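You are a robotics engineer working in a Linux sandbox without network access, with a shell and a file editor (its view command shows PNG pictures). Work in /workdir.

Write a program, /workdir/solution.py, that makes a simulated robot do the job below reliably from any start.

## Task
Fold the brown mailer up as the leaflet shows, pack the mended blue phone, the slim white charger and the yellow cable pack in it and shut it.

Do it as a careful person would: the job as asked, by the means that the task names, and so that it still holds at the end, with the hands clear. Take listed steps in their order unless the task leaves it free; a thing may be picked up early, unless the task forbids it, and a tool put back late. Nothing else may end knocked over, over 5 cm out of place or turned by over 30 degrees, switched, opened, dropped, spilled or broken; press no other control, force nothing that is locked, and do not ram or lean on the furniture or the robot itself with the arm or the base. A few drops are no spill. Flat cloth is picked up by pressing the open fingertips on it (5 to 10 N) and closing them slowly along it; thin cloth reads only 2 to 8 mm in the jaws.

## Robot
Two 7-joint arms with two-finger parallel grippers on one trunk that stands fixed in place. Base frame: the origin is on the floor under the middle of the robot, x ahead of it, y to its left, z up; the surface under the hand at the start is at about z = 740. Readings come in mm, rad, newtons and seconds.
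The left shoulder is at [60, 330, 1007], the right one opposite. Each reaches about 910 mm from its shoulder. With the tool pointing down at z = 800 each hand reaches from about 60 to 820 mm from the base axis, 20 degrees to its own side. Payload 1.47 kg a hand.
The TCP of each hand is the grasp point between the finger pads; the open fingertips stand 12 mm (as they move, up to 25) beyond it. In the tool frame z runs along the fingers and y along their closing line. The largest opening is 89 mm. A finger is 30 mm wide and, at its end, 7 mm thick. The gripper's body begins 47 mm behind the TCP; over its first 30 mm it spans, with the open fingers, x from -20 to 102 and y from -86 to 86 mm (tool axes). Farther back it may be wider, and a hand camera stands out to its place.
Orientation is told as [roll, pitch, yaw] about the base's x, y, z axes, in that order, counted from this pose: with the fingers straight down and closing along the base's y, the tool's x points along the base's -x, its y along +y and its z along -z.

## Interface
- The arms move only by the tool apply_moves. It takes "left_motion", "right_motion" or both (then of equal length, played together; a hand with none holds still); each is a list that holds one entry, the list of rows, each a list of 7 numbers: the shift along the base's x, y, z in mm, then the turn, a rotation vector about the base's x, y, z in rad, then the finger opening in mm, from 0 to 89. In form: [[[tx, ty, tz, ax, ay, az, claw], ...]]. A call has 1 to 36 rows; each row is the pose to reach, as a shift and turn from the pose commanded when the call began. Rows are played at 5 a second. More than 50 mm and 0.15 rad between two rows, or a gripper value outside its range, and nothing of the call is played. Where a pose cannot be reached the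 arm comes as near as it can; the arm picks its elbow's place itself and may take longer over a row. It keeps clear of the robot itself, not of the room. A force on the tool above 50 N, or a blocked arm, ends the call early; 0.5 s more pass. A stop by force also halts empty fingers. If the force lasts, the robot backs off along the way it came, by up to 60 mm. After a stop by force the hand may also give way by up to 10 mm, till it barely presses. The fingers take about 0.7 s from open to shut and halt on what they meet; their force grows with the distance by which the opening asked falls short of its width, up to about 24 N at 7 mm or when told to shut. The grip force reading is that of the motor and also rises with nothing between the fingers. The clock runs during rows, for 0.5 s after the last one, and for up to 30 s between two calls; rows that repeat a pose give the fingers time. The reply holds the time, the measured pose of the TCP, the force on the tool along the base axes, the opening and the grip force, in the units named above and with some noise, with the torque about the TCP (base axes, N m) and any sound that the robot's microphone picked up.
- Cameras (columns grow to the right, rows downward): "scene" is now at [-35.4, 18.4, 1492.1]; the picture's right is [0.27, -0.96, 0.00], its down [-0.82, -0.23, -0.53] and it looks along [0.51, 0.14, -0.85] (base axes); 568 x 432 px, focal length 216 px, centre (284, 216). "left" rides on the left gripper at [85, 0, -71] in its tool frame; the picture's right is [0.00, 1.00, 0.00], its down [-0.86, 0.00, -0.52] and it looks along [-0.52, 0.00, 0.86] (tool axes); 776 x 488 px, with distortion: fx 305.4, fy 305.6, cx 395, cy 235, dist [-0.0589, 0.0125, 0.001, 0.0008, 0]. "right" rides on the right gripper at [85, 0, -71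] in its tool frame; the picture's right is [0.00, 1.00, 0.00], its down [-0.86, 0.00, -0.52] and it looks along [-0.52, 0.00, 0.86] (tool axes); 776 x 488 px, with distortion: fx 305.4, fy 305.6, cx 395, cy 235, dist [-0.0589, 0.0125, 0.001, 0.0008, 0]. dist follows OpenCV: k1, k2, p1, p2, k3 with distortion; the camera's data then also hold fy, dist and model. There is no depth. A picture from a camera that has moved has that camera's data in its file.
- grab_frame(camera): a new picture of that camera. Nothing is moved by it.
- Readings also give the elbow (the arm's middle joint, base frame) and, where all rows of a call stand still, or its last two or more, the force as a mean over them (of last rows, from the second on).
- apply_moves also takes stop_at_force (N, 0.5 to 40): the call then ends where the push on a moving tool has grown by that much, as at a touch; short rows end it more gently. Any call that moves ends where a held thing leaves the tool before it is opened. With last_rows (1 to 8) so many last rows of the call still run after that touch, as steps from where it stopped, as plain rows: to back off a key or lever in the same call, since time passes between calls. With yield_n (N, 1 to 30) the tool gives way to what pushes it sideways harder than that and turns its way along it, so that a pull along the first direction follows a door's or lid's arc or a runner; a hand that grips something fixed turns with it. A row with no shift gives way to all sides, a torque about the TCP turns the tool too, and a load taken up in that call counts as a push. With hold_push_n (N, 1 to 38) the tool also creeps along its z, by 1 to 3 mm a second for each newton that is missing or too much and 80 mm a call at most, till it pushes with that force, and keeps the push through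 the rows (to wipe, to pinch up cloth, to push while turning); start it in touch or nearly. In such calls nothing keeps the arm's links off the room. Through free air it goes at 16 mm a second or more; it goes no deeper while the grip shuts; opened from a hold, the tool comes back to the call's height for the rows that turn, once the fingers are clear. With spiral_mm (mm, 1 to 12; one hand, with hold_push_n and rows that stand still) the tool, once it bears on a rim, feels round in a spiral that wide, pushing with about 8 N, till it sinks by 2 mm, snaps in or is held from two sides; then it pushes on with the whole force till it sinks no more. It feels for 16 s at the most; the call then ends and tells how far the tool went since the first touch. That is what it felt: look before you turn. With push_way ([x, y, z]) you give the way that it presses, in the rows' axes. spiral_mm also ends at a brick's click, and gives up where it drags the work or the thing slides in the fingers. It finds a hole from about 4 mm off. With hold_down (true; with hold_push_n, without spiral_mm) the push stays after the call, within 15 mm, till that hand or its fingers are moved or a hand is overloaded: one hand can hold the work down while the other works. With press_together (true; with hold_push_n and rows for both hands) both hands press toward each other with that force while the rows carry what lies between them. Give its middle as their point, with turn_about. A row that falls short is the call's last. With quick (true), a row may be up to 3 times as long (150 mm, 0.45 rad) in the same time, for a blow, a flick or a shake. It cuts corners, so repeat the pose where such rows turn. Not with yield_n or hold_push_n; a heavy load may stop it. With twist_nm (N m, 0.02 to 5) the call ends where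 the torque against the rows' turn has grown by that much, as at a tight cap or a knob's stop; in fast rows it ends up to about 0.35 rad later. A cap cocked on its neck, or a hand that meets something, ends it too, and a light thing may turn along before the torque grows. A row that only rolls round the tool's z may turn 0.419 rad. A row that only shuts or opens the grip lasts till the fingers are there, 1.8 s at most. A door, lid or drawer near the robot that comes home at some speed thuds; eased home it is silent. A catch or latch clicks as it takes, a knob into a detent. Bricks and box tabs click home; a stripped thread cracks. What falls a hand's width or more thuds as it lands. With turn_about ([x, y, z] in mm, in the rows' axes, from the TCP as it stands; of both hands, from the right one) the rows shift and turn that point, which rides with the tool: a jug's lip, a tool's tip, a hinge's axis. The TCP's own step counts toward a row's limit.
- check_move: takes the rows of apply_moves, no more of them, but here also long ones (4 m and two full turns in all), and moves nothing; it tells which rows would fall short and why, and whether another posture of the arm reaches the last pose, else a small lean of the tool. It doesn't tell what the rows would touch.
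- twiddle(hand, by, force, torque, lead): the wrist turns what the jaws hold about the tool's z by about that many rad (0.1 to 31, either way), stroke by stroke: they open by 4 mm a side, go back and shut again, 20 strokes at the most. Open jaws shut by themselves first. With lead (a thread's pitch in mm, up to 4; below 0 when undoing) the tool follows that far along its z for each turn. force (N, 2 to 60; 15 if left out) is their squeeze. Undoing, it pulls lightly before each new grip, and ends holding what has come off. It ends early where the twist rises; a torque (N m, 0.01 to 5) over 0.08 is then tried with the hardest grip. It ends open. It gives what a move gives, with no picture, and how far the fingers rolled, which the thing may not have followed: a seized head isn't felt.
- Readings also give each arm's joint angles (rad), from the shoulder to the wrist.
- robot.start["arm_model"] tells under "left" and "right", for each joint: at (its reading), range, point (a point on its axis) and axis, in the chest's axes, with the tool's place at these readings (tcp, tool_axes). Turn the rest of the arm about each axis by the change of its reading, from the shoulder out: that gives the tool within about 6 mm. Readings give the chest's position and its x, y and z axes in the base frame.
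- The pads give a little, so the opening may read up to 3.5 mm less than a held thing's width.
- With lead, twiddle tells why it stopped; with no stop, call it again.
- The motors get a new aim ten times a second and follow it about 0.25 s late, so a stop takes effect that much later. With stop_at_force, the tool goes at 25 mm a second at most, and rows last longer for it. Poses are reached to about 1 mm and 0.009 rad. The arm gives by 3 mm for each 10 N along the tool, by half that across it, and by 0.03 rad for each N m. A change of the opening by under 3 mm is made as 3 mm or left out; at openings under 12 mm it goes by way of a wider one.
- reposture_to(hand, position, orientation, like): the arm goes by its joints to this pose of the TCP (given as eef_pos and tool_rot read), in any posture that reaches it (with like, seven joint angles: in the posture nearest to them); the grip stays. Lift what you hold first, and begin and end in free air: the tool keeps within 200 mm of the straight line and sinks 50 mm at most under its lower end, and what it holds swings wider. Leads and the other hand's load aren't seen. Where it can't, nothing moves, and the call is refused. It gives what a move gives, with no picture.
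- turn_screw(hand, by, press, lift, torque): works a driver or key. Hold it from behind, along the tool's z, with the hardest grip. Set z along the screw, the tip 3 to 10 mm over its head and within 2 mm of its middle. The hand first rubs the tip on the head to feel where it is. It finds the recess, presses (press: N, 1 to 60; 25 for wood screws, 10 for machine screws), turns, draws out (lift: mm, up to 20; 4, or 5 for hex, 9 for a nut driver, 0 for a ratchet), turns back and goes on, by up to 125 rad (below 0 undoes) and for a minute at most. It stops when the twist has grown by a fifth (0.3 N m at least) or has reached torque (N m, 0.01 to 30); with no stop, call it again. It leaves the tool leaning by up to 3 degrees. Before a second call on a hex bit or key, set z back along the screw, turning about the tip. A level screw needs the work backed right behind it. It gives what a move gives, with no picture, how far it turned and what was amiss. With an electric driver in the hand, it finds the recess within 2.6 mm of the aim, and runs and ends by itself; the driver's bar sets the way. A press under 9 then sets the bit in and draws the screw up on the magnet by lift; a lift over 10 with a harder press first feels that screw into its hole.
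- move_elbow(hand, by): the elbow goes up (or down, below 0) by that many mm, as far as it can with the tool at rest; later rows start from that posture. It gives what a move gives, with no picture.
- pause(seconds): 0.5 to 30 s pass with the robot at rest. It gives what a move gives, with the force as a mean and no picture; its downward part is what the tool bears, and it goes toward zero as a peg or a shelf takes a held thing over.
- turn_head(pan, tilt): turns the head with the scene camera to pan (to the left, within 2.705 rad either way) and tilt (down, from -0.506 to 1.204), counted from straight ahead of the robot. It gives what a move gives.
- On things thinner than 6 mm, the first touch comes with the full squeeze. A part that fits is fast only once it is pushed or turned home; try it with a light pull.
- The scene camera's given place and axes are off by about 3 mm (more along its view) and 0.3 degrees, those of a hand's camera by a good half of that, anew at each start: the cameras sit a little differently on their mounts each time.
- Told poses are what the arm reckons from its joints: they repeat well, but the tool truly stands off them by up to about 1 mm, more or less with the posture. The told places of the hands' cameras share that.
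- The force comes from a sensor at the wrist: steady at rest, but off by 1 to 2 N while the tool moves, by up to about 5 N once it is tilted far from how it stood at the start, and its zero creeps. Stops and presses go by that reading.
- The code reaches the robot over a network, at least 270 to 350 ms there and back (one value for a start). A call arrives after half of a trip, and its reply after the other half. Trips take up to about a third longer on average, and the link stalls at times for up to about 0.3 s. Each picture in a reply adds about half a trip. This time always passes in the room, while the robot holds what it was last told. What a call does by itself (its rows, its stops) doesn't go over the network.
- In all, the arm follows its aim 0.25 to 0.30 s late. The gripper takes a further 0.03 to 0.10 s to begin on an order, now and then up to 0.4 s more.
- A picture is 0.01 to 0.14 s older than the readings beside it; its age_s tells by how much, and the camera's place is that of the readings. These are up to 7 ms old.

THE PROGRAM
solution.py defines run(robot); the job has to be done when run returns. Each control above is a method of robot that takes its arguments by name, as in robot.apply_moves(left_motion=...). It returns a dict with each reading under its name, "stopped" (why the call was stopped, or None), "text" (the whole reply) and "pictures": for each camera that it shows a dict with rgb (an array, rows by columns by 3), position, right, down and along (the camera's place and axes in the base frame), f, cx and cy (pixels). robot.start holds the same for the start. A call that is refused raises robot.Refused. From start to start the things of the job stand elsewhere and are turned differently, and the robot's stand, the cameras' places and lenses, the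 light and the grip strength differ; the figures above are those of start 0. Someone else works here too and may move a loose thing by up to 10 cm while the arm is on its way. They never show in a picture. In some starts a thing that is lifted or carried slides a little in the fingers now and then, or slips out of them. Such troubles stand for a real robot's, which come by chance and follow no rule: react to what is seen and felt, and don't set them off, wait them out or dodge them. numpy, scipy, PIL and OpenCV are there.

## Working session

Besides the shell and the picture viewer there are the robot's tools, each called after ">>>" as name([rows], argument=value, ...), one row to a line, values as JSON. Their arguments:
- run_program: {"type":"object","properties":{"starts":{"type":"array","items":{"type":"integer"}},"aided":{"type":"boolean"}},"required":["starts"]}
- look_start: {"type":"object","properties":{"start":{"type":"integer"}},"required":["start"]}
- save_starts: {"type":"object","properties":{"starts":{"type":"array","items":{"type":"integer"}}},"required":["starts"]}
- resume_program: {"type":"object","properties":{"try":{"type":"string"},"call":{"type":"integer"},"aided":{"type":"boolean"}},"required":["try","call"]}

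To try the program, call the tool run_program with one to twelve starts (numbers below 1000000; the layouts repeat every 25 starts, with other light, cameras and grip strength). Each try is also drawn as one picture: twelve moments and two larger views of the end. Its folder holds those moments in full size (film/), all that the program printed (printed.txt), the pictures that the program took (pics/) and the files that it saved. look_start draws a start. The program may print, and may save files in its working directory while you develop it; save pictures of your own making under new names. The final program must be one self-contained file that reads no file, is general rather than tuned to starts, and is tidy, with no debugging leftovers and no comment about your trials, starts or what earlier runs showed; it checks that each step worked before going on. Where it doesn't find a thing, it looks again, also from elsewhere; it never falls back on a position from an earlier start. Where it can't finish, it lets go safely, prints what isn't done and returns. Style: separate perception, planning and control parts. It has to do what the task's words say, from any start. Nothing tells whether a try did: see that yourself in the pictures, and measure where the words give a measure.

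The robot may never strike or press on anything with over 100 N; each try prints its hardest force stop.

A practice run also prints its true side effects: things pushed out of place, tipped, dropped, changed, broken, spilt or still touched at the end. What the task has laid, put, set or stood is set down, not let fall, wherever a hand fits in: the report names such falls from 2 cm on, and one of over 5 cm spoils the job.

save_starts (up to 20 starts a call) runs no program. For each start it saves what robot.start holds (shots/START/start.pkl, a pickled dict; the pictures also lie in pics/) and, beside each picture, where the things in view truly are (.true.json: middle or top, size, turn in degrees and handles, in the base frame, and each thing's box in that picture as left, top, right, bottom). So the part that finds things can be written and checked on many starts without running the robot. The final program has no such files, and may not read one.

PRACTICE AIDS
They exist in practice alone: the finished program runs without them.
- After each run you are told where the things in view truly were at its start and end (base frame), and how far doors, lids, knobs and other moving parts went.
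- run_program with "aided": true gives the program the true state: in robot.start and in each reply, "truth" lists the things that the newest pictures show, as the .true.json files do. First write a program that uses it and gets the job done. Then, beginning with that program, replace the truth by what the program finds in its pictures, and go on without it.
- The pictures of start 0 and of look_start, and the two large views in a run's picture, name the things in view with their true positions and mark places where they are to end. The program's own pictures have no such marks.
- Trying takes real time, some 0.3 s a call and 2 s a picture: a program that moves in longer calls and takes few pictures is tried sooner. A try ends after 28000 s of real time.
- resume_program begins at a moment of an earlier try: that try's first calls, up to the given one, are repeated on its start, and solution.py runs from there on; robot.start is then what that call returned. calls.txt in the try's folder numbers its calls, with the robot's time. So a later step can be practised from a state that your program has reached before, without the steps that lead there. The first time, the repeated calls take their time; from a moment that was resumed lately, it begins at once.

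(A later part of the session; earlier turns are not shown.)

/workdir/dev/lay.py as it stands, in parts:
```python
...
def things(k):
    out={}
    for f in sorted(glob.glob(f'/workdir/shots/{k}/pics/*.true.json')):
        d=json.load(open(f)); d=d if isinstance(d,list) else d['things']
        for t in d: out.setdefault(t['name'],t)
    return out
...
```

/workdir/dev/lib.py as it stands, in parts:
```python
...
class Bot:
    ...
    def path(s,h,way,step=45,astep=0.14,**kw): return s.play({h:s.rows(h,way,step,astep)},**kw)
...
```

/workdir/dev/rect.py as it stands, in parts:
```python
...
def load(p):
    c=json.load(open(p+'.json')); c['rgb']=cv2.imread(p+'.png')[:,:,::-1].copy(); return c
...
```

```bash
cd /workdir; sed -n 1,236p dev/st.py
```

```text
LOG=open('log.txt','w')
def log(*a): print(*a,file=LOG,flush=True)
U,Vv,W=V(1,0,0),V(0,1,0),V(0,0,1)
def unit(a): a=np.array(a,float); return a/np.linalg.norm(a)
class Job:
    fixed=True
    def __init__(s,robot,start=0):
        model=None if 'arm_model' in robot.start else pickle.load(open('/workdir/shots/%d/start.pkl'%start,'rb'))
        s.b=b=Bot(robot,model); s.locate()
        for h in HANDS:
            if np.linalg.norm(b.force(h))>8: b.p[h],b.R[h]=b.loaded(h,b.p[h],b.R[h],b.force(h),b.p[h]+20*b.R[h][:,2])
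    def locate(s):
        s.b.look('scene'); T={t['name']:t for t in s.b.seen['truth']}
        if 'brown mailer' not in T:
            for c in HANDS:
                s.b.look(c); T.update({t['name']:t for t in s.b.seen['truth']})
        m=T['brown mailer']; s.F=Frame(m['centre'][0]+.0,m['centre'][1]+.0,(m['yaw']+90+180)%360-180); s.T=T; s.fixed=True
    def say(s,tag,h='left'):
        b=s.b; p,R=b.pose(h); log('%d'%b.last['t'],tag,h[0],s.F.loc(p+tiplen(b.g[h])*R[:,2]),'F',s.F.R.T@b.force(h),angles(b.last),(b.last['stopped'] or '')[:(18 if 'changed' in (b.last['stopped'] or '') else 200)],*[l for l in extra(b.last) if 'stop' not in l],'q',np.array(b.last[h+'_joint angles']))
        if 'out of reach' in b.last['text']: raise RuntimeError('reach')
        if '50 N' in (b.last['stopped'] or ''): raise RuntimeError('overload')
        for t in b.last.get('truth',[]):
            if t['name']=='brown mailer' and s.fixed and (np.hypot(*s.F.loc(t['centre'])[:2])>5 or abs((t['yaw']+90-s.F.yaw+180)%360-180)>2.5): raise RuntimeError('moved')
    def all(s,tag):
        d={}
        for c in ('left','right','scene'): s.b.look(c); d.update(angd(s.b.seen))
        log(tag,'ALL',' '.join('%s=%.1f'%(k,d[k]) for k in KEYS if k in d and abs(d[k])>0.7),angles(s.b.seen).split('@')[-1]); return d
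    def att(s,yaw,lu=0,lv=0):
        """tool attitude: yaw in the mailer frame, top leaning toward +u and +v"""
        a=math.hypot(lu,lv)
        T=rod(unit([-lv,lu,0]),math.radians(a)) if a>1e-6 else np.eye(3)
        return s.F.R@T@Rz(yaw)@R0
    def at(s,pt,R,g=0,x=0,y=0): return s.F.p(pt)-R@V(x,y,tiplen(g)),R,g
    def against(s,pt,n,R,g=0):
        n=unit(n); m=R.T@s.F.R@n
        return s.at(np.array(pt,float)+n*(15*abs(m[0])+(g/2+7)*abs(m[1])),R,g)
    def shift(s,h,d,**kw): return s.b.go(h,s.b.p[h]+s.F.R@np.array(d,float),**kw)
    def hold(s,h,u,v,R,force=30,w=3,g=0):
        b=s.b
        b.path(h,[s.against((u,v,w+30),W,R,g),s.against((u,v,w+3),W,R,g)+(12,)])
        b.path(h,[s.against((u,v,w-4),W,R,g)],stop_at_force=3,step=0.8)
        b.go(h,*b.loaded(h,b.p[h],R,V(0,0,force),s.F.p(u,v,w)),step=3)
        b.path(h,[(None,None,None)]*3,hold_push_n=force,push_way=[0,0,-1],hold_down=True)
    def unhold(s,h):
        b=s.b; p,R=b.pose(h); b.path(h,[(p,None,None,4),(p+V(0,0,12),None,None,6)])
    def turn(s,h,p,R,g=None):
        b=s.b; top=V(*b.p[h][:2],max(b.p[h][2],1060))
        b.go(h,top,g=g); b.rep(h,V(p[0],p[1],max(p[2],1060)),R); b.go(h,p)
    def follow(s,h,edge,way,force,stops,push=3.5):
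        b=s.b
        b.path(h,[(None,None,None)]*8,hold_push_n=force(stops[0]),push_way=list(s.F.R@way(stops[0]))); s.say('edge',h)
        if -b.force(h)@s.F.R@way(stops[0])<0.5*force(stops[0]): raise RuntimeError('no edge')
        for a0,a1 in zip(stops,stops[1:]):
            p=b.p[h]; n=max(3,int(np.linalg.norm(edge(a1)-edge(a0))/push))
            b.path(h,[(p+s.F.R@(edge(a)-edge(a0)),None,None) for a in np.linspace(a0,a1,n+1)[1:]],hold_push_n=force(a0),push_way=list(s.F.R@way((a0+a1)/2))); s.say('follow %d'%a1,h)
    def pry(s,h,edge,R,g,finger,way,force,stops,push=3.5,free=True):
        b=s.b; out=-unit(way(0))
        def pose(pt): return s.at(pt,R,g,*finger)
        e=edge(0)+10*out
        b.path(h,[pose(e+W*25),pose(e+W*3)+(12,)]); b.path(h,[pose(e-W*4)],stop_at_force=3,step=0.7); s.say('table',h)
        b.go(h,b.p[h]-W*2.5); s.say('pressed',h)
        z=s.F.loc(b.pose(h)[0]+R@V(*finger,tiplen(g)))[2]
        pt=edge(0)*V(1,1,0)+3*out+W*z; p=pose(pt)[0]; o=s.F.R@out
        d=b.loaded(h,p,R,o*force(0)+W*1.5,s.F.p(pt))[0]-p
        b.go(h,p+W*min(d[2],-0.5),step=2)
        s.follow(h,edge,way,force,stops,push)
        if free: s.shift(h,out*25+W*8,step=8); s.say('free',h)
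    def lift(s,h,edge,R,g,finger,way,force,stops,below=8,push=4):
        b=s.b; out=-unit(way(0)*V(1,1,0))
        def pose(pt): return s.at(pt,R,g,*finger)
        e=edge(stops[0])-W*below
        b.path(h,[pose(e+out*12+W*40),pose(e+out*12)+(20,),pose(e+out*2)+(4,)])
        s.follow(h,edge,way,force,stops,push)
    def behind(s,o,d,a,L,r,R,g=0,pad=None):
        """pose of a finger that leans on a flap at angle a from outside, its tip at radius r"""
        Rl=s.F.R.T@R; t=tiplen(g); side=np.sign(Rl[:,1]@d); x=0
        if pad is not None: x=pad; prof=[(side*g/2,0),(side*g/2,-38)]
        else: prof=[(-side*7,0),(-side*7.01,-8.4),(-side*13,-8.5),(-side*13,-40)]
        P=np.array([Rl@V(x,y,z) for y,z in prof]); P=P-P[0]; ds,dw=P@d,P[:,2]
        h=1.5+r*sind(a)-1.5*cosd(a); top=1.5+L*sind(a)-1.5*cosd(a)
        need=[(h+w-1.5)/math.tan(math.radians(a))+1.5/sind(a)-e for e,w in zip(ds,dw) if h+w<=top]
        need.append(L*cosd(a)+1.5*sind(a)-np.interp(top-h,np.maximum.accumulate(dw),ds) if a<100 else -999)
        return s.at(o+d*max(need)+W*h,R,g,x,prof[0][0])
    def swing(s,h,p,R,g=None):
        """way to a pose, rolling the way the wrist allows"""
        b=s.b; sh=b.chain[h].pt[0]
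        def split(p,R):
            z=R[:,2]; ax=np.cross(-W,z); n=np.linalg.norm(ax); t=ax/max(n,1e-9)*math.atan2(n,-z[2])
            M=Rot.from_rotvec(-t).as_matrix()@R@R0.T
            return t,math.atan2(M[1,0],M[0,0])
        (t0,y0),(t1,y1)=split(b.p[h],b.R[h]),split(p,R); d=(y1-y0+np.pi)%(2*np.pi)-np.pi
        best=None
        for dy in (d,d-np.sign(d)*2*np.pi):
            n=int(max(abs(dy),np.linalg.norm(t1-t0))/0.26)+1
            way=[(b.p[h]+(p-b.p[h])*k/n,Rot.from_rotvec(t0+(t1-t0)*k/n).as_matrix()@Rz(math.degrees(y0+dy*k/n))@R0,g) for k in range(1,n+1)]
            q=b.last[h+'_joint angles']; q7=q[6]; worst=0
            for pp,RR,_ in way:
                q,e=b.chain[h].ik(pp,RR,q,wrap=True); q7+=(q[6]-q7+np.pi)%(2*np.pi)-np.pi
            if best is None or abs(q7)<best[0]: best=(abs(q7),way)
        if best[0]>2.9: print('wrist near limit',h,best[0])
        return best[1]
    def travel(s,h,pose,*more):
        s.b.path(h,s.swing(h,*pose)+list(more))
    def back_wall1(s):
        b=s.b; P,H='left','right'; g=80
        RH=s.att(0,-15,-42); RP=s.att(289,3.8,1.3); RL=s.att(272,7)
        b.play({P:b.rows(P,s.swing(P,*s.at((150,110,140),RP,g))),H:b.rows(H,s.swing(H,*s.at((-35,-120,110),RH)))})
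        s.hold(H,-35,-55,RH); s.say('hold',H)
        def edge(a): r=173.5-min(a,22)*0.06; return V(61.5+r*cosd(a)+1.5*sind(a),103,1.5+r*sind(a)-1.5*cosd(a))
        s.pry(P,edge,RP,g,(-15,g/2),lambda a:unit([-cosd(a),-0.33,-sind(a)]),lambda a:7-min(a,25)*0.06,(0,12,24,35,46))
        s.lift(P,edge,RL,g,(-15,g/2),lambda a:unit([-cosd(a*0.8),-0.2,-sind(a*0.8)]),lambda a:5-a*0.04,(8,21,34,47),below=11)
        o=V(61.5,103,0)
        b.path(P,[s.behind(o,U,a,173,158,RL,g,-15) for a in range(56,121,8)],step=10); s.say(120)
        b.path(P,[s.behind(o,U,a,173,158,RL,g,-15) for a in range(110,44,-8)]+[s.at((120,160,190),RL,g)],step=25); s.say('rest')
        s.unhold(H)
    def carry(s,h,x,y,yaw):
        s.fixed=False; b=s.b; F0=s.F; p,Rc=F0.loc(b.p[h]),F0.R.T@b.R[h]; way=[]
        for k in np.linspace(0,1,6)[1:]:
            s.F=Frame(F0.o[0]+(x-F0.o[0])*k,F0.o[1]+(y-F0.o[1])*k,F0.yaw+(yaw-F0.yaw)*k); way.append((s.F.p(p),s.F.R@Rc,None))
        b.path(h,way,step=10,astep=0.05)
    def square(s,x,y,yaw):
        b=s.b; P='left'; R=s.att(270,3)
        s.unhold('right'); b.go('right',*s.at((-80,-260,200),b.R['right']))
        b.path(P,[s.at((74,170,262),R,80),s.at((74,0,262),R,80),s.at((72,0,225),R,80)+(20,),s.at((72,0,215),R,0)+(99,)]+[(None,None,None)]*2); s.say('grip')
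        s.carry(P,x,y,yaw); s.say('carried'); R=b.R[P]
        b.go(P,g=70); b.path(P,[s.at((74,0,265),R,70),s.at((-60,40,265),R,70)]); s.locate(); s.say('squared')
    def force_fold(s,h,d,force=16):
        b=s.b
        b.path(h,[(None,None,None)]*16,hold_push_n=force,push_way=list(s.F.R@(-d*0.5-W*0.87))); s.say('press',h)
        b.wait(8); s.say('held',h)
    def back_wall2(s):
        b=s.b; P='left'; R=s.att(270,10); RH=s.att(0,0,-20)
        b.path('right',[s.at((-35,-130,70),b.R['right']),s.at((0,-200,50),RH)]); s.hold('right',0,-200,RH); s.say('hold','right')
        o=lambda v:V(61.5,v,0)
        p=s.behind(o(120),U,40,171,150,R)
        b.path(P,[s.at((190,160,150),R,0),p]); s.say('behind')
        b.path(P,[s.behind(o(120),U,a,171,150,R) for a in range(48,129,8)],step=12); s.say(128)
        b.path(P,[s.behind(o(70),U,127,240,115,R),s.behind(o(20),U,125,240,75,R),s.behind(o(-30),U,125,240,52,R)]+[s.behind(o(-30),U,a,240,52,R)+(2.5,) for a in (131,137)],step=15); s.say(137)
        s.force_fold(P,U)
        b.path(P,[s.behind(o(-30),U,a,240,52,R)+(4,) for a in (138,126)]+[s.behind(o(20),U,125,240,75,R),s.behind(o(70),U,125,240,115,R),s.behind(o(120),U,125,171,150,R)]+[s.behind(o(120),U,a,171,150,R) for a in range(117,68,-8)]+[s.at((110,200,170),R)],step=25); s.say('back wall')
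    def front_wall(s,v=65):
        b=s.b; P='left'; g=60; RP=s.att(270,-6); R=s.att(270,-5)
        H='right'; RH=s.att(0,0,-30)
        b.path(P,[s.at((-105,v+20,150),RP,g)]); b.path(H,[s.at((12,-60,130),RH),s.at((12,0,60),RH)]); s.hold(H,12,0,RH); s.say('hold',H)
        def edge(a): return V(-61.5-65*cosd(a)-1.5*sind(a),v,1.5+65*sind(a)-1.5*cosd(a))
        s.pry(P,edge,RP,g,(0,-g/2),lambda a:unit([cosd(a),0,-sind(a)]),lambda a:9,(0,15,30,45),push=2.5)
        s.lift(P,edge,RP,g,(0,-g/2),lambda a:unit([cosd(a*0.8),0,-sind(a*0.8)]),lambda a:7,(16,35,54),below=10,push=2.5)
        o=V(-61.5,v,0)
        b.path(P,[s.behind(o,-U,a,65,52,RP,g,0) for a in range(62,111,8)],step=5); s.say(110)
        b.path(P,[s.behind(o,-U,a,65,52,RP,g,0) for a in range(100,39,-15)]+[s.at((-115,v,75),RP,g),s.at((-125,v,85),R,0)],step=15); s.say('rest')
    def front_wall2(s,v=-40):
        b=s.b; P,H='left','right'; R=s.att(270,-5); RH=s.att(0,0,-30); o=V(-61.5,v,0)
        s.unhold(H); b.path(H,[s.at((12,-25,48),RH),s.at((12,-135,45),RH)]); s.hold(H,12,-135,RH,35); s.say('hold',H)
        b.path(P,[s.at((-135,v,75),R),s.behind(o,-U,35,65,52,R)+(20,)]+[s.behind(o,-U,a,65,52,R)+(6,) for a in range(47,132,12)]+[s.behind(o,-U,137,65,52,R)+(2.5,)]); s.say(137)
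        s.force_fold(P,-U,18)
        b.path(P,[s.behind(o,-U,a,65,52,R) for a in range(140,69,-10)]+[s.at((-100,v,110),R),s.at((-100,130,110),R)+(45,)],step=10); s.say('front wall')
    def ears(s,h,side):
        b=s.b; R=s.att(0,0,50*side); w=20
        lead=-side*np.sign((s.F.R.T@R)[1,1])*7
        def tip(u,v,up=0): return s.at((u,side*v,w+5+up),R,0,0,lead)
        s.travel(h,tip(-110,215,70))
        for sg in (-1,1):
            b.path(h,[tip(sg*118,190,20),tip(sg*118,140)]+[tip(sg*u,v)+(7,) for u,v in ((78,146),(60,142),(44,134),(28,115),(16,101),(16,84),(26,68))]+[tip(sg*31,63)+(3,)]); s.say('ear',h)
            b.wait(4); s.say('held',h)
            b.path(h,[tip(sg*u,v)+(12,) for u,v in ((24,70),(16,84),(16,125))]+[tip(sg*16,185,20)]); s.say('ear in',h)
    def floor_hold(s,h,side):
        """side: the side on which the holder stands"""
        b=s.b; R=s.att(270 if side>0 else 90,0,10*side)
        s.travel(h,s.at((-30,side*210,150),R),s.at((-2,side*60,110),R)); s.hold(h,-2,side*42,R); s.say('hold',h)
    def pad(s,side,v,w,g,lean,which=1,u=0):
        """pose with the tip of the outer (1) or inner (-1) pad, or their middle (0), at v,w"""
        R=s.att(0,0,lean*side)
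        return s.at((u,side*v,w),R,g,0,which*side*g/2)
    def side_pry(s,h,side):
        b=s.b; d=Vv*side; g=50; R=s.att(0,0,4*side); y=side*g/2
        def edge(a): return d*(171.5+66*cosd(a)+1.5*sind(a))+W*(1.5+66*sind(a)-1.5*cosd(a))
        s.travel(h,s.at((0,side*215,70),R,g))
        s.pry(h,edge,R,g,(0,y),lambda a:-d*cosd(a)-W*sind(a),lambda a:7-a*0.04,(0,18,36,54),push=2.5)
        s.lift(h,edge,R,g,(0,y),lambda a:-d*cosd(a*0.8)-W*sind(a*0.8),lambda a:4,(16,36,56),below=11,push=3)
        P=lambda *a:s.pad(side,*a)
        b.path(h,[P(203,43,g,18),P(196,35,40,32),P(193.3,31.2,24,32)],step=5); s.say('upright',h)
        b.path(h,[P(192,32,0,32,0)]+[(None,None,None)]*2,step=4); s.say('gripped',h); log(b.last[h+'_finger_gap'])
        ext=31.0
        def arc(a):
            d=max(58,a+4)
            return P(103.2+65*cosd(a)+6.9*cosd((a+d)/2)+ext*cosd(d),1.5+65*sind(a)+6.9*sind((a+d)/2)+ext*sind(d),0,90-d,0)
        for seq in ((10,20,30),(40,50,60),(70,80,86)):
            b.path(h,[arc(a) for a in seq],step=6); s.say(seq[-1],h)
            if seq[-1]>50: ext+=np.clip((-b.force(h)@b.R[h][:,2]-2)*0.4,-3,3)
        b.wait(3); b.path(h,[arc(a) for a in (76,66,56,50)]+[(None,None,40),(None,None,None),P(200,130,40,32,0)],step=12); s.say('let go',h)
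    def side_top(s,h,side):
        b=s.b; P=lambda v,w,lean=30:s.pad(side,v,w,0,lean,0)
        b.path(h,[P(230,130),P(200,60)]); s.say('out',h)
        b.path(h,[P(109+80*cosd(a),1.5+80*sind(a)) for a in (42,55,68,80,90)],step=8); s.say('over',h)
        p,R,_=P(96,68,0); at=s.F.p(0,96*side,68)
        b.path(h,[P(98,81,12),P(97,76,0),b.loaded(h,P(97,72,0)[0],R,W*12,at)+(0,2),b.loaded(h,p,R,W*24,at)+(0,2)]+[(None,None,None)]*6,step=3); s.say('flat',h)
        b.path(h,[P(97,78,0)+(4,),P(100,95,10),P(115,130,30),P(210,130,35)],step=15); s.say('top',h)
    def side_roll(s,h,side):
        b=s.b; P=lambda *a:s.pad(side,*a)
        def wall(a,r,g,lean,off=1.5): return P(103.2+r*cosd(a)+off*sind(a),1.5+r*sind(a)-off*cosd(a),g,lean)
        b.path(h,[P(210,90,45,45),wall(35,56,45,50)],step=15); s.say('out',h)
        for seq in (((45,56,45,48),(55,56,45,43),(66,56,45,37)),((78,56,45,30),(88,56,45,22)),((89,55,45,5),),((90,40,42,0),),((90,25,36,0),),((90,13,33,0),),((90,17,26,0),),((90,21,20,0),),((90,25,13,0),)):
            b.path(h,[wall(*q) for q in seq],step=5); s.say(seq[-1],h)
        b.path(h,[P(99.8,29,0,0,0)]+[(None,None,None)]*3); s.say('pinched',h); log(b.last[h+'_finger_gap'])
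        b.look(h)
        p,R,_=P(99.8,25,0,0,0)
        for F in (18,26,34):
            b.path(h,[b.loaded(h,p,R,W*F,s.F.p(0,99.8*side,25))+(0,2)]+[(None,None,None)]*3); s.say('pushed',h)
            if 'click' in b.last['text']: break
        b.path(h,[(p+W*1,R,0,3)]); s.say('eased',h)
    def side_leave(s,h,side):
        b=s.b; P=lambda *a:s.pad(side,*a)
        b.path(h,[(None,None,30),(None,None,None),(None,None,None)]); s.say('opened',h); b.look(h)
        if b.force(h)[2]<-1.5 or angd(b.last).get('%siw'%('l' if side>0 else 'r'),0)+angd(b.last).get('%swt'%('l' if side>0 else 'r'),0)<170: raise RuntimeError('not latched')
        b.path(h,[P(99.8,100,30,0,0),P(210,140,30,0,0)]); s.say('rolled',h)
    def floor_leave(s,h,side):
        b=s.b; s.unhold(h); b.path(h,[s.at((-2,side*60,110),b.R[h]),s.at((-30,side*210,150),b.R[h])])
    def nudge(s,h,side):
        b=s.b; R=s.att(0,0,50*side)
        def tip(u,v,w): return s.at((u,side*v,w),R)
        b.path(h,[tip(-115,170,70),tip(-115,88,52),tip(-95,88,52),tip(-75,88,52)+(5,)]); s.say('front nudged',h)
        b.path(h,[tip(-100,88,52)+(8,),tip(-100,175,100),tip(135,175,130),tip(135,118,130),tip(105,118,130),tip(66,118,130)+(6,)]); s.say('back nudged',h)
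        b.path(h,[tip(105,118,130)+(8,),tip(115,180,130),tip(0,200,110)]); s.say('nudged',h)
    def pack(s,name,width,u,v,w,yaw):
        b=s.b; h='right'; t=s.T[name]; c=np.array(t['centre'],float); log(name,t['size'],t['yaw'])
        a=t['yaw']+(0 if t['size'][0]<t['size'][1] else 90); a=(a+90)%180-90
        R=Rz(a-90)@R0; g=width+22
        def at(z,gg): return V(c[0],c[1],z)-R[:,2]*tiplen(width),R,gg
        b.path(h,s.swing(h,*at(860,g))+[at(775,g),at(751,g)+(12,)]); s.say('around',h)
        b.path(h,[(None,None,0)]+[(None,None,None)]*2); s.say('gripped',h); log(b.last[h+'_finger_gap'])
        R=s.att(yaw); P=lambda u,v,w,gg=0:(s.F.p(u,v,w+5)-R[:,2]*tiplen(width),R,gg)
        b.go(h,b.p[h]+W*90,step=25)
        b.path(h,s.swing(h,*P(u-25,-200,90))+[P(u-25,v,90),P(u-8,v,75)+(15,),P(u,v,w+20)+(15,),P(u,v,w+4)+(8,)]); s.say('over',h)
        b.path(h,[P(u,v,w-4)],stop_at_force=3,step=1); s.say('down',h)
        b.path(h,[(None,None,width+9),(None,None,None)]); s.say('let go',h)
        b.path(h,[P(u,v,w+22,width+9)+(10,),P(u-20,v,100,width+9)+(20,),P(u-25,-200,110,width+9)]); s.say('packed',h); b.look('scene')
```

```bash
cd /workdir; sed -n 237,239p dev/st.py; sed -n 328,330p dev/st.py; sed -n 350,381p dev/st.py; sed -n 402,425p dev/st.py; cat lg lf ll; cat dev/lay.py dev/rect.py dev/mont.py; ls runs | tail -30; ls runs/062* 
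```

```text
    def lidp(s,phi,r,d,v=0):
        """point r along the lid and d off its inner side"""
        return V(62.5-r*sind(phi)-d*cosd(phi),v,66.5+r*cosd(phi)-d*sind(phi))
    def corner(s,pt,n,R,F=0,h='left'):
        m=R.T@s.F.R@np.array(n,float); p,R,g=s.at(pt,R,0,-15*np.sign(m[0]),-7*np.sign(m[1]))
        return s.b.loaded(h,p,R,s.F.R@np.array(n,float)*F,s.F.p(pt))+(0,)
    def rim_hold(s,h,side,u=-35):
        R=s.F.R@Rz(side*45)@s.F.R.T@s.att(0,0,45*side); s.rimR=R
        d=V(-1,side,0)/2**.5; u,v=V(u,side*100,0)[:2]-d[:2]*5
        s.travel(h,s.at((u-50,v+side*70,150),R),s.at((u-10,v+side*10,115),R)); s.hold(h,u,v,R,25,68); s.say('rim',h)
    def rim_leave(s,h,side,u=-35):
        b=s.b; s.unhold(h); b.path(h,[s.at((u-25,side*130,95),b.R[h])+(15,),s.at((u-60,side*200,130),b.R[h])])
    def wing(s,h,side,r=58):
        b=s.b; R=s.att(0,0,55*side)
        def tip(a,phi,rho=43):
            pt=s.lidp(phi,r,rho*sind(a)-1.5*cosd(a),side*(92+rho*cosd(a)+1.5*sind(a)))
            return s.corner(pt,(1 if a<=90 else -1,side,0),R)
        def free(d,v): return s.corner(s.lidp(0,r,d,side*v),(1,side,0),R)
        s.travel(h,free(-25,230)); b.path(h,[free(-25,135),tip(0,0)+(8,)]); s.say('behind wing',h)
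        for a,phi in ((20,6),(40,9),(60,7),(80,3)):
            b.go(h,*tip(a,phi),step=5); s.say(a,h)
        b.path(h,[free(55,95)],step=5); s.say(90,h)
        for a,phi in ((110,-3),(130,-8),(145,-11),(155,-12)):
            b.go(h,*tip(a,phi),step=5); s.say(a,h)
        b.wait(3)
        b.path(h,[tip(140,-6),tip(120,0),tip(95,0),free(60,130),free(60,200)+(30,)],step=10); s.say('wing',h)
    def flap_pinch(s,h,side):
        b=s.b; R1=s.F.R@Rx(-45*side)@Rz(270 if side>0 else 90)@R0
        def pose(psi,g,d=36,back=0,phi=0):
            R=s.F.R@Ry(-psi-phi)@s.F.R.T@R1
            p,R,_=s.at(s.lidp(phi,119.6+d*cosd(psi),d*sind(psi),side*35),R,3)
            return p-R[:,2]*back,R,g
        s.travel(h,s.at((-20,side*220,260),b.R[h])); s.travel(h,pose(0,70,back=90),pose(0,70)+(15,)); s.say('at flap',h)
        b.path(h,[(None,None,0)]+[(None,None,None)]*2); s.say('pinched',h); log(b.last[h+'_finger_gap'])
        for seq in ((10,20,30),(40,50,60),(70,80,90),(100,)):
            b.path(h,[pose(a,0) for a in seq],step=8); s.say(seq[-1],h)
        b.path(h,[pose(a,0) for a in (85,70,55)]+[(None,None,30),(None,None,None),pose(55,30,back=70)],step=15); s.say('flap',h)
        s.travel(h,s.at((60,side*230,200),s.att(0,0,40*side),0))
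    def rim_hold(s,h,side,u=-35):
        R=s.att(270 if side>0 else 90,0,20*side); v=side*112
        s.say('before',h); s.b.go(h,*s.at((u-20,v+side*130,210),s.b.R[h])); s.say('before',h); s.b.rep(h,*s.at((u-20,v+side*130,210),R)[:2]); s.say('after',h); s.b.path(h,[s.at((u,v+side*20,120),R)]); s.hold(h,u+5,v,R,25,60); s.say('rim',h)
    def shut5(s):
        b=s.b; h='left'
        def cap(B,lean,g): return s.at(B-V(cosd(lean),0,sind(lean))*g/2,s.att(270,-lean),g)
        def back(phi,r): return s.lidp(phi,r,-1.5)
        def both(phi,psi,d,r):
            A=s.lidp(phi,119.6+d*cosd(psi)+1.5*sind(psi),d*sind(psi)-1.5*cosd(psi)); e=back(phi,r)-A
            return cap(back(phi,r),math.degrees(math.atan2(e[2],e[0])),np.linalg.norm(e))
        s.travel(h,cap(back(-6,175),-20,86),cap(back(-6,97),-20,86)+(15,)); s.say('cap')
        for seq in ((5,15,25),(35,45,53)):
            b.path(h,[cap(back(phi,95),-20,86) for phi in seq],step=6); s.say(seq[-1])
        b.path(h,[cap(back(53,92),-20,66)]+[(None,None,None)]); s.say('narrowed')
        for q in ((53,52,44,90),(53,70,44,85),(53,88,44,80),(53,104,43,75),(54,118,42,72),(59,118,41,72),(64,114,39,72),(69,109,35,72)):
            b.path(h,[both(*q)],step=3); s.say(q); log(b.last[h+'_finger_gap'])
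        b.path(h,[cap(back(70,72),8,72),(None,None,None)],step=3); s.say('opened')
        s.rim_leave('right',-1)
        b.path(h,[cap(back(phi,74),8,72) for phi in (78,86)],step=3); s.say(86)
        R=s.att(270)
        b.path(h,[cap(back(86,74)+W*45,8,72),s.at((-42,0,110),R),(None,None,None),(None,None,None)],step=15); s.say('above')
        b.path(h,[s.at((-42,0,66),R)],step=3); s.say('down')
        b.path(h,[(None,None,None)]*8,hold_push_n=10,push_way=[0,0,-1]); s.say('pressed shut')
        b.wait(2); s.unhold('left'); b.path('left',[s.at((-42,0,130),R),s.at((-20,200,170),R)]); s.say('clear'); b.wait(30); s.all('end')
#!/bin/bash
# lg run [from] : show log
cd /workdir; f=$(find runs/$1* -name log.txt | head -1); cut -c1-${3:-170} $f | tail -n +${2:-1}
#!/bin/bash
./lg $1 ${2:-1} ${3:-260} | sed 's/[lr]lw=[0-9.-]* //g; s/[lr][fb]e=[0-9.]* //g; s/ lid=[01].[0-9]//' | grep -vE '^[0-9]* (ear|held|follow|table|pressed|edge) '
#!/bin/bash
./lg $1 ${2:-1} ${3:-330} | sed -E 's/[lr][fb]e=[0-9.]* //g; s/ [lr](ow|wt|iw)=[0-9.-]*//g; s/ [fb]w=[0-9.]*//g'
import json,glob,pickle,numpy as np
def things(k):
    out={}
    for f in sorted(glob.glob(f'/workdir/shots/{k}/pics/*.true.json')):
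        d=json.load(open(f)); d=d if isinstance(d,list) else d['things']
        for t in d: out.setdefault(t['name'],t)
    return out
if __name__=='__main__':
  for k in range(25):
    T=things(k); m=T['brown mailer']; yaw=(m['yaw']+90+180)%360-180; c,s=np.cos(np.radians(yaw)),np.sin(np.radians(yaw))
    def loc(p): d=np.array(p[:2])-m['centre'][:2]; return '(%4d,%4d)'%(c*d[0]+s*d[1],-s*d[0]+c*d[1])
    b=T.get('small job board')
    print(k,m['centre'][:2],'yaw %4d'%yaw,'dR %d dL %d'%(np.hypot(m['centre'][0]-60,m['centre'][1]+330),np.hypot(m['centre'][0]-60,m['centre'][1]-330)),'tray',b['centre'][:2],loc(b['centre']),'rel %4d'%((b['yaw']-yaw+180)%360-180),[ (n.split()[-1],loc(t['centre'])) for n,t in T.items() if 'centre' in t and not n.startswith(('brown','small job','mended','slim','yellow'))][:3])
import cv2,json,numpy as np
def load(p):
    c=json.load(open(p+'.json')); c['rgb']=cv2.imread(p+'.png')[:,:,::-1].copy(); return c
def proj(c,P):
    d=np.asarray(P,float)-np.array(c['position'])
    z=d@np.array(c['along']); x=d@np.array(c['right'])/z; y=d@np.array(c['down'])/z
    if c.get('dist') is not None:
        k1,k2,p1,p2,k3=c['dist']; r2=x*x+y*y; k=1+k1*r2+k2*r2*r2+k3*r2**3
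        x,y=x*k+2*p1*x*y+p2*(r2+2*x*x), y*k+p1*(r2+2*y*y)+2*p2*x*y
    return np.stack([c['f']*x+c['cx'],c.get('fy',c['f'])*y+c['cy']],-1)
def rect(c,o,a,u0,u1,v0,v1,z,s):
    U,V=np.meshgrid(np.arange(u1,u0,-1/s),np.arange(v1,v0,-1/s),indexing='ij')
    P=np.stack([o[0]+U*np.cos(a)-V*np.sin(a),o[1]+U*np.sin(a)+V*np.cos(a),np.full_like(U,z)],-1)
    m=proj(c,P).astype(np.float32)
    return cv2.remap(c['rgb'],m[...,0],m[...,1],cv2.INTER_CUBIC)
import sys
from PIL import Image
out=sys.argv[1]; cols=int(sys.argv[2]); sc=float(sys.argv[3]); fs=sys.argv[4:]
ims=[]
for f in fs:
    im=Image.open(f).convert('RGB')
    if f.endswith('_left.png') or f.endswith('_right.png'): im=im.rotate(180)
    ims.append(im.resize((int(im.width*sc),int(im.height*sc)),Image.LANCZOS))
w=max(i.width for i in ims);h=max(i.height for i in ims)
W=Image.new('RGB',(w*cols,h*((len(ims)+cols-1)//cols)))
from PIL import ImageDraw
for i,im in enumerate(ims):
    ImageDraw.Draw(im).text((3,3),fs[i].split('/')[-1],fill=(255,255,0))
    W.paste(im,((i%cols)*w,(i//cols)*h))
W.save(out)
036_start0
036_start21
037_start0
038_start0
039_start0
040_start0
041_start0
042_start0
043_start0
043_start21
044_start0
045_start0
045_start4
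046_start0
047_start0
048_start0
049_start0
050_start0
051_start0
052_start0
053_start0
054_start0
055_start0
056_start0
057_start0
058_start0
059_start0
060_start0
061_start0
062_start0
calls.txt
film
film.png
log.txt
pics
printed.txt
solution.py
```

```bash
cd /workdir; python3 dev/lay.py | cut -c1-110; ls runs/062_start0/film runs/062_start0/pics | head -60; wc -l runs/062_start0/calls.txt; python3 - <<'E'
import sys; sys.path.insert(0,'dev')
from lay import things
T=things(0)
for n,t in T.items(): print(t)
E
```

```text
0 [423.0, 274.0] yaw  -18 dR 704 dL 367 tray [486.0, -106.0] ( 177,-341) rel  100 []
1 [411.0, 195.0] yaw  -35 dR 631 dL 376 tray [384.0, -174.0] ( 189,-317) rel  117 []
runs/062_start0/film:
00_722s.png
01_726s.png
02_726s.png
03_764s.png
04_764s.png
05_771s.png
06_771s.png
07_814s.png
08_814s.png
09_853s.png
10_853s.png
11_853s.png

runs/062_start0/pics:
345_scene.json
345_scene.png
365_left.json
365_left.png
366_right.json
366_right.png
367_scene.json
367_scene.png
393_left.json
393_left.png
394_right.json
394_right.png
395_scene.json
395_scene.png
337 runs/062_start0/calls.txt
{'name': 'brown mailer', 'centre': [423.0, 274.0, 741.0], 'size': [206.0, 123.0, 3.0], 'yaw': -108.0, 'tilt': 0, 'foot_top_z': [740.0, 743.0], 'box': [296, -25, 547, 179]}
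{'name': 'mended blue phone', 'centre': [585.0, -119.0, 754.0], 'size': [54.0, 120.0, 16.0], 'yaw': 172.0, 'tilt': 0, 'foot_top_z': [746.0, 762.0], 'box': [33, 212, 149, 264]}
{'name': 'brown mailer inside', 'top': [427.0, 273.0, 743.0], 'size': [162.0, 96.0], 'yaw': -108.0}
{'name': 'slim white charger', 'centre': [491.0, -106.0, 754.0], 'size': [50.0, 60.0, 17.0], 'yaw': 172.0, 'tilt': 0, 'foot_top_z': [746.0, 763.0], 'box': [16, 136, 101, 192]}
{'name': 'yellow cable pack', 'centre': [406.0, -95.0, 754.0], 'size': [90.0, 40.0, 16.0], 'yaw': 82.0, 'tilt': 0, 'foot_top_z': [746.0, 762.0], 'box': [-7, 48, 88, 109]}
{'name': 'small job board', 'centre': [486.0, -106.0, 759.0], 'size': [150.0, 300.0, 38.0], 'yaw': 82.0, 'tilt': 0, 'foot_top_z': [740.0, 778.0], 'box': [-8, -20, 176, 273]}
{'name': 'brown mailer back wall', 'centre': [513.0, 246.0, 741.0], 'moves': 'turns', 'axis': [-0.3, -0.95, 0.0], 'pivot': [482.0, 256.0, 741.0], 'now': -0.0, 'shut_open': [90.0, 0.0], 'box': [290, 120, 483, 227]}
{'name': 'brown mailer lid', 'centre': [601.0, 218.0, 741.0], 'moves': 'turns', 'axis': [-0.3, -0.95, 0.0], 'pivot': [544.0, 236.0, 741.0], 'now': -0.0, 'shut_open': [90.0, 0.0], 'box': [285, 181, 453, 297]}
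{'name': 'brown mailer right back ear', 'centre': [474.0, 125.0, 741.0], 'handles': [[463.0, 105.0, 741.0]], 'moves': 'turns', 'axis': [-0.95, 0.3, 0.0], 'pivot': [484.0, 150.0, 741.0], 'now': 0.0, 'shut_open': [90.0, 0.0], 'box': [239, 106, 300, 177]}
{'name': 'brown mailer left back ear', 'centre': [550.0, 368.0, 741.0], 'handles': [[553.0, 390.0, 741.0]], 'moves': 'turns', 'axis': [0.95, -0.3, 0.0], 'pivot': [544.0, 341.0, 741.0], 'now': 0.0, 'shut_open': [90.0, 0.0], 'box': [460, 180, 525, 231]}
{'name': 'brown mailer right outer wall', 'centre': [383.0, 144.0, 741.0], 'moves': 'turns', 'axis': [-0.95, 0.3, 0.0], 'pivot': [392.0, 176.0, 741.0], 'now': 0.0, 'shut_open': [90.0, 0.0], 'box': [230, -25, 321, 120]}
{'name': 'brown mailer left outer wall', 'centre': [464.0, 404.0, 741.0], 'moves': 'turns', 'axis': [0.95, -0.3, 0.0], 'pivot': [455.0, 373.0, 741.0], 'now': 0.0, 'shut_open': [90.0, 0.0], 'box': [484, 57, 606, 197]}
{'name': 'brown mailer front wall', 'centre': [334.0, 302.0, 741.0], 'moves': 'turns', 'axis': [0.3, 0.95, 0.0], 'pivot': [365.0, 293.0, 741.0], 'now': 0.0, 'shut_open': [90.0, 0.0], 'box': [330, -26, 581, 58]}
{'name': 'brown mailer right inner wall', 'centre': [361.0, 77.0, 741.0], 'handles': [[354.0, 53.0, 741.0]], 'moves': 'turns', 'axis': [-0.95, 0.3, 0.0], 'pivot': [371.0, 107.0, 741.0], 'now': 0.0, 'shut_open': [90.0, 0.0], 'box': [149, -23, 231, 97]}
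{'name': 'brown mailer right lid wing', 'centre': [567.0, 107.0, 741.0], 'handles': [[572.0, 81.0, 741.0]], 'moves': 'turns', 'axis': [-0.95, 0.3, 0.0], 'pivot': [572.0, 131.0, 741.0], 'now': 0.0, 'shut_open': [90.0, 0.0], 'box': [242, 181, 298, 260]}
{'name': 'brown mailer left lid wing', 'centre': [637.0, 329.0, 741.0], 'handles': [[656.0, 348.0, 741.0]], 'moves': 'turns', 'axis': [0.95, -0.3, 0.0], 'pivot': [627.0, 306.0, 741.0], 'now': 0.0, 'shut_open': [90.0, 0.0], 'box': [421, 226, 476, 293]}Traceback (most recent call last):
  File "/workdir/dev/lay.py", line 13, in <module>
    print(k,m['centre'][:2],'yaw %4d'%yaw,'dR %d dL %d'%(np.hypot(m['centre'][0]-60,m['centre'][1]+330),np.hypot(m['centre'][0]-60,m['centre'][1]-330)),'tray',b['centre'][:2],loc(b['centre']),'rel %4d'%((b['yaw']-yaw+180)%360-180),[ (n.split()[-1],loc(t['centre'])) for n,t in T.items() if 'centre' in t and not n.startswith(('brown','small job','mended','slim','yellow'))][:3])
                                                                                                                                                               ~^^^^^^^^^^
TypeError: 'NoneType' object is not subscriptable
```

View /workdir/runs/062_start0/film.png

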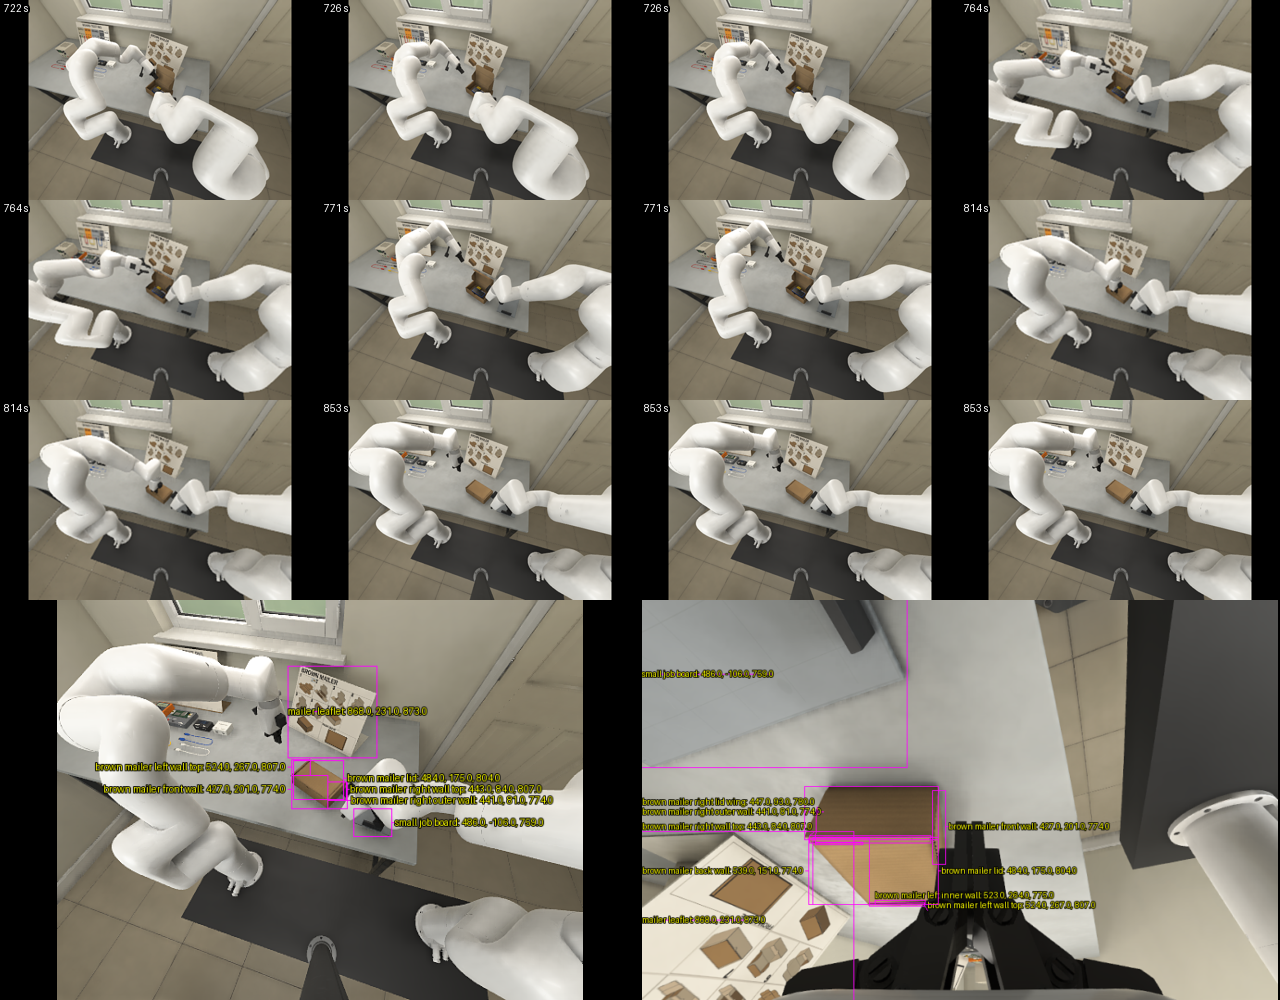

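View /workdir/shots/0/pics/000_left.png

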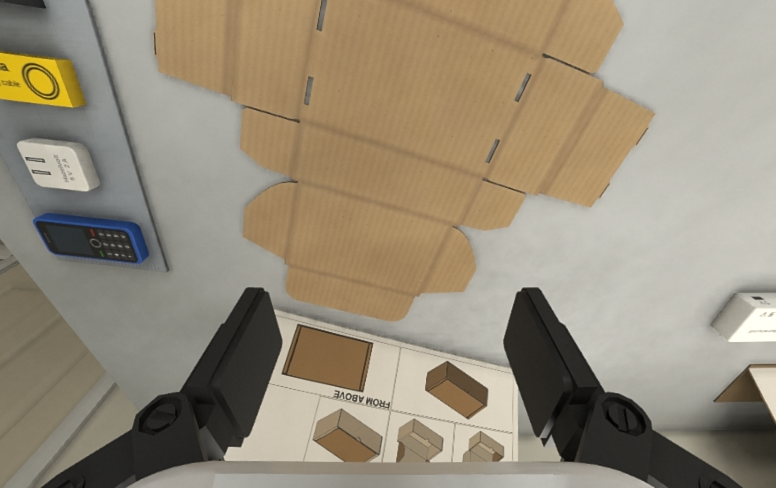

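```bash
cd /workdir; ls pics | head -50; ls runs | head -20; python3 - <<'E'
import sys; sys.path.insert(0,'dev')
from lay import things
import numpy as np
for k in range(25):
    T=things(k); m=T['brown mailer']; yaw=(m['yaw']+90+180)%360-180
    def f(n):
        t=T.get(n); return '-' if t is None else '(%d,%d y%d)'%(t['centre'][0],t['centre'][1],t['yaw'])
    print(k,m['centre'][:2],yaw,'leaf',f('mailer leaflet'),'tray',f('small job board'),'ph',f('mended blue phone'),'ch',f('slim white charger'),'ca',f('yellow cable pack'))
E
```

```text
003_start0
004_start0
005_start0
006_start0
007_start0
008_start0
009_start0
010_start0
011_start0
012_start0
013_start0
014_start0
015_start0
016_start0
017_start0
018_start0
019_start0
020_start0
021_start0
022_start0
0 [423.0, 274.0] -18.0 leaf - tray (486,-106 y82) ph (585,-119 y172) ch (491,-106 y172) ca (406,-95 y82)
1 [411.0, 195.0] -35.0 leaf - tray (384,-174 y82) ph (483,-187 y172) ch (389,-175 y172) ca (304,-163 y82)
2 [437.0, 198.0] 4.0 leaf - tray - ph (424,-132 y-5) ch (519,-140 y-5) ca (603,-147 y-95)
3 [433.0, 170.0] 15.0 leaf - tray (511,-156 y-95) ph (412,-147 y-5) ch (506,-156 y-5) ca (591,-163 y-95)
4 [588.0, 164.0] 25.0 leaf - tray (545,-210 y-90) ph (445,-210 y0) ch (540,-210 y0) ca (625,-210 y-90)
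5 [466.0, 295.0] -26.0 leaf - tray (495,-60 y-90) ph (395,-60 y0) ch (490,-60 y0) ca (575,-60 y-90)
6 [475.0, 199.0] -9.0 leaf - tray - ph (485,-162 y-15) ch (576,-187 y-15) ca (658,-210 y-105)
7 [461.0, 63.0] -17.0 leaf - tray (495,-260 y-90) ph (395,-260 y0) ch (490,-260 y0) ca (575,-260 y-90)
8 [364.0, 95.0] 19.0 leaf - tray (564,-301 y98) ph (663,-287 y-172) ch (569,-301 y-172) ca (485,-313 y98)
9 [477.0, 114.0] -16.0 leaf (879,186 y-84) tray (445,-210 y-90) ph (345,-210 y0) ch (440,-210 y0) ca (525,-210 y-90)
10 [452.0, 147.0] 26.0 leaf - tray - ph (468,-208 y-14) ch (559,-231 y-14) ca (642,-253 y-104)
11 [403.0, 263.0] 5.0 leaf - tray (444,-61 y-79) ph (346,-79 y11) ch (439,-62 y11) ca (523,-46 y-79)
12 [358.0, 142.0] -6.0 leaf - tray (442,-201 y-92) ph (342,-197 y-2) ch (437,-201 y-2) ca (522,-204 y-92)
13 [380.0, 162.0] -32.0 leaf - tray (403,-220 y83) ph (502,-233 y173) ch (408,-221 y173) ca (323,-210 y83)
14 [375.0, 297.0] -35.0 leaf - tray (425,-96 y-78) ph (327,-118 y12) ch (420,-98 y12) ca (503,-79 y-78)
15 [374.0, 223.0] 6.0 leaf - tray (501,-121 y80) ph (599,-138 y170) ch (506,-122 y170) ca (422,-107 y80)
16 [477.0, 239.0] -25.0 leaf - tray (551,-161 y94) ph (651,-155 y-176) ch (556,-160 y-176) ca (471,-166 y94)
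17 [459.0, 187.0] 21.0 leaf - tray (633,-176 y120) ph (720,-127 y-150) ch (637,-174 y-150) ca (563,-216 y120)
18 [415.0, 277.0] -13.0 leaf - tray (480,-139 y-95) ph (381,-130 y-5) ch (475,-139 y-5) ca (560,-147 y-95)
19 [421.0, 146.0] -25.0 leaf - tray (480,-196 y88) ph (580,-199 y178) ch (485,-196 y178) ca (400,-192 y88)
20 [403.0, 200.0] -13.0 leaf - tray (395,-160 y-90) ph (295,-160 y0) ch (390,-160 y0) ca (475,-160 y-90)
21 [343.0, 337.0] -25.0 leaf - tray (395,-60 y-90) ph (295,-60 y0) ch (390,-60 y0) ca (475,-60 y-90)
22 [388.0, 185.0] -1.0 leaf - tray (395,-210 y-90) ph (295,-210 y0) ch (390,-210 y0) ca (475,-210 y-90)
23 [518.0, 274.0] 14.0 leaf - tray (552,-108 y84) ph (651,-119 y174) ch (557,-109 y174) ca (472,-99 y84)
24 [374.0, 274.0] 11.0 leaf - tray (445,-60 y-90) ph (345,-60 y0) ch (440,-60 y0) ca (525,-60 y-90)
```

```bash
cd /workdir; ls runs/003_start0/pics runs/004_start0/pics | head -30; ls /tmp/*.png 2>/dev/null | head -30; cat shots/0/pics/000_left.json; python3 -c "
import pickle; s=pickle.load(open('shots/0/start.pkl','rb')); print(s.keys()); print(s['text'][:1500])"
```

```text
runs/003_start0/pics:
000_left.json
000_left.png
000_right.json
000_right.png
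000_scene.json
000_scene.png
003_left.json
003_left.png
006_left.json
006_left.png
008_left.json
008_left.png
010_left.json
010_left.png
013_left.json
013_left.png
015_left.json
015_left.png
018_left.json
018_left.png
020_left.json
020_left.png
023_left.json
023_left.png
025_left.json
025_left.png
026_scene.json
026_scene.png

/tmp/a_right.png
/tmp/g.png
/tmp/m.png
/tmp/m2.png
/tmp/r.png
/tmp/tops.png
{"position": [395.2, 253.2, 1058.8], "right": [0.0005, 1.0, -0.0003], "down": [0.8558, -0.0003, 0.5173], "along": [0.5173, -0.0005, -0.8558], "f": 305.4, "cx": 395.0, "cy": 235.0, "fy": 305.6, "dist": [-0.0589, 0.0125, 0.001, 0.0008, 0], "model": "radial", "age_s": 0.095}dict_keys(['stopped', 'text', 't', 'left_eef_pos', 'left_tool_rot', 'left_contact_force', 'left_ft_torque', 'left_finger_gap', 'left_grasp_force', 'left_joint angles', 'left_elbow', 'right_eef_pos', 'right_tool_rot', 'right_contact_force', 'right_ft_torque', 'right_finger_gap', 'right_grasp_force', 'right_joint angles', 'right_elbow', 'chest position', 'chest axes', 'head pan, tilt', 'pictures', 'arm_model'])
t: 0.0
left_eef_pos: [480.2, 253.6, 987.9]
left_tool_rot: [0.0, 0.0, 0.0]
left_contact_force: [0.0, 0.0, 0.0]
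left_ft_torque: [0.0, 0.0, 0.0]
left_finger_gap: 88.7
left_grasp_force: 0.0
left_joint angles: [1.314, -0.318, -1.028, 2.138, -0.293, 1.189, -2.719]
left_elbow: [87.0, 404.9, 1294.2]
right_eef_pos: [458.9, -61.3, 985.2]
right_tool_rot: [0.0, 0.0, 0.0]
right_contact_force: [0.0, 0.0, 0.0]
right_ft_torque: [0.0, 0.0, 0.0]
right_finger_gap: 88.7
right_grasp_force: 0.0
right_joint angles: [0.496, 0.026, 0.098, 1.958, -0.002, 1.157, -2.546]
right_elbow: [109.9, -296.8, 1298.8]
chest position: [-0.1, -0.2, 1006.8]
chest axes: [[1.0, 0.0004, 0.0], [-0.0004, 1.0, 0.0], [0.0, 0.0, 1.0]]
head pan, tilt: [0.269, 1.009]
```

```bash
cd /workdir; python3 dev/mont.py /tmp/m.png 3 0.55 runs/003_start0/pics/0{03,06,08,10,13,15,18,20,23,25}_left.png
```

```text
(no output)
```

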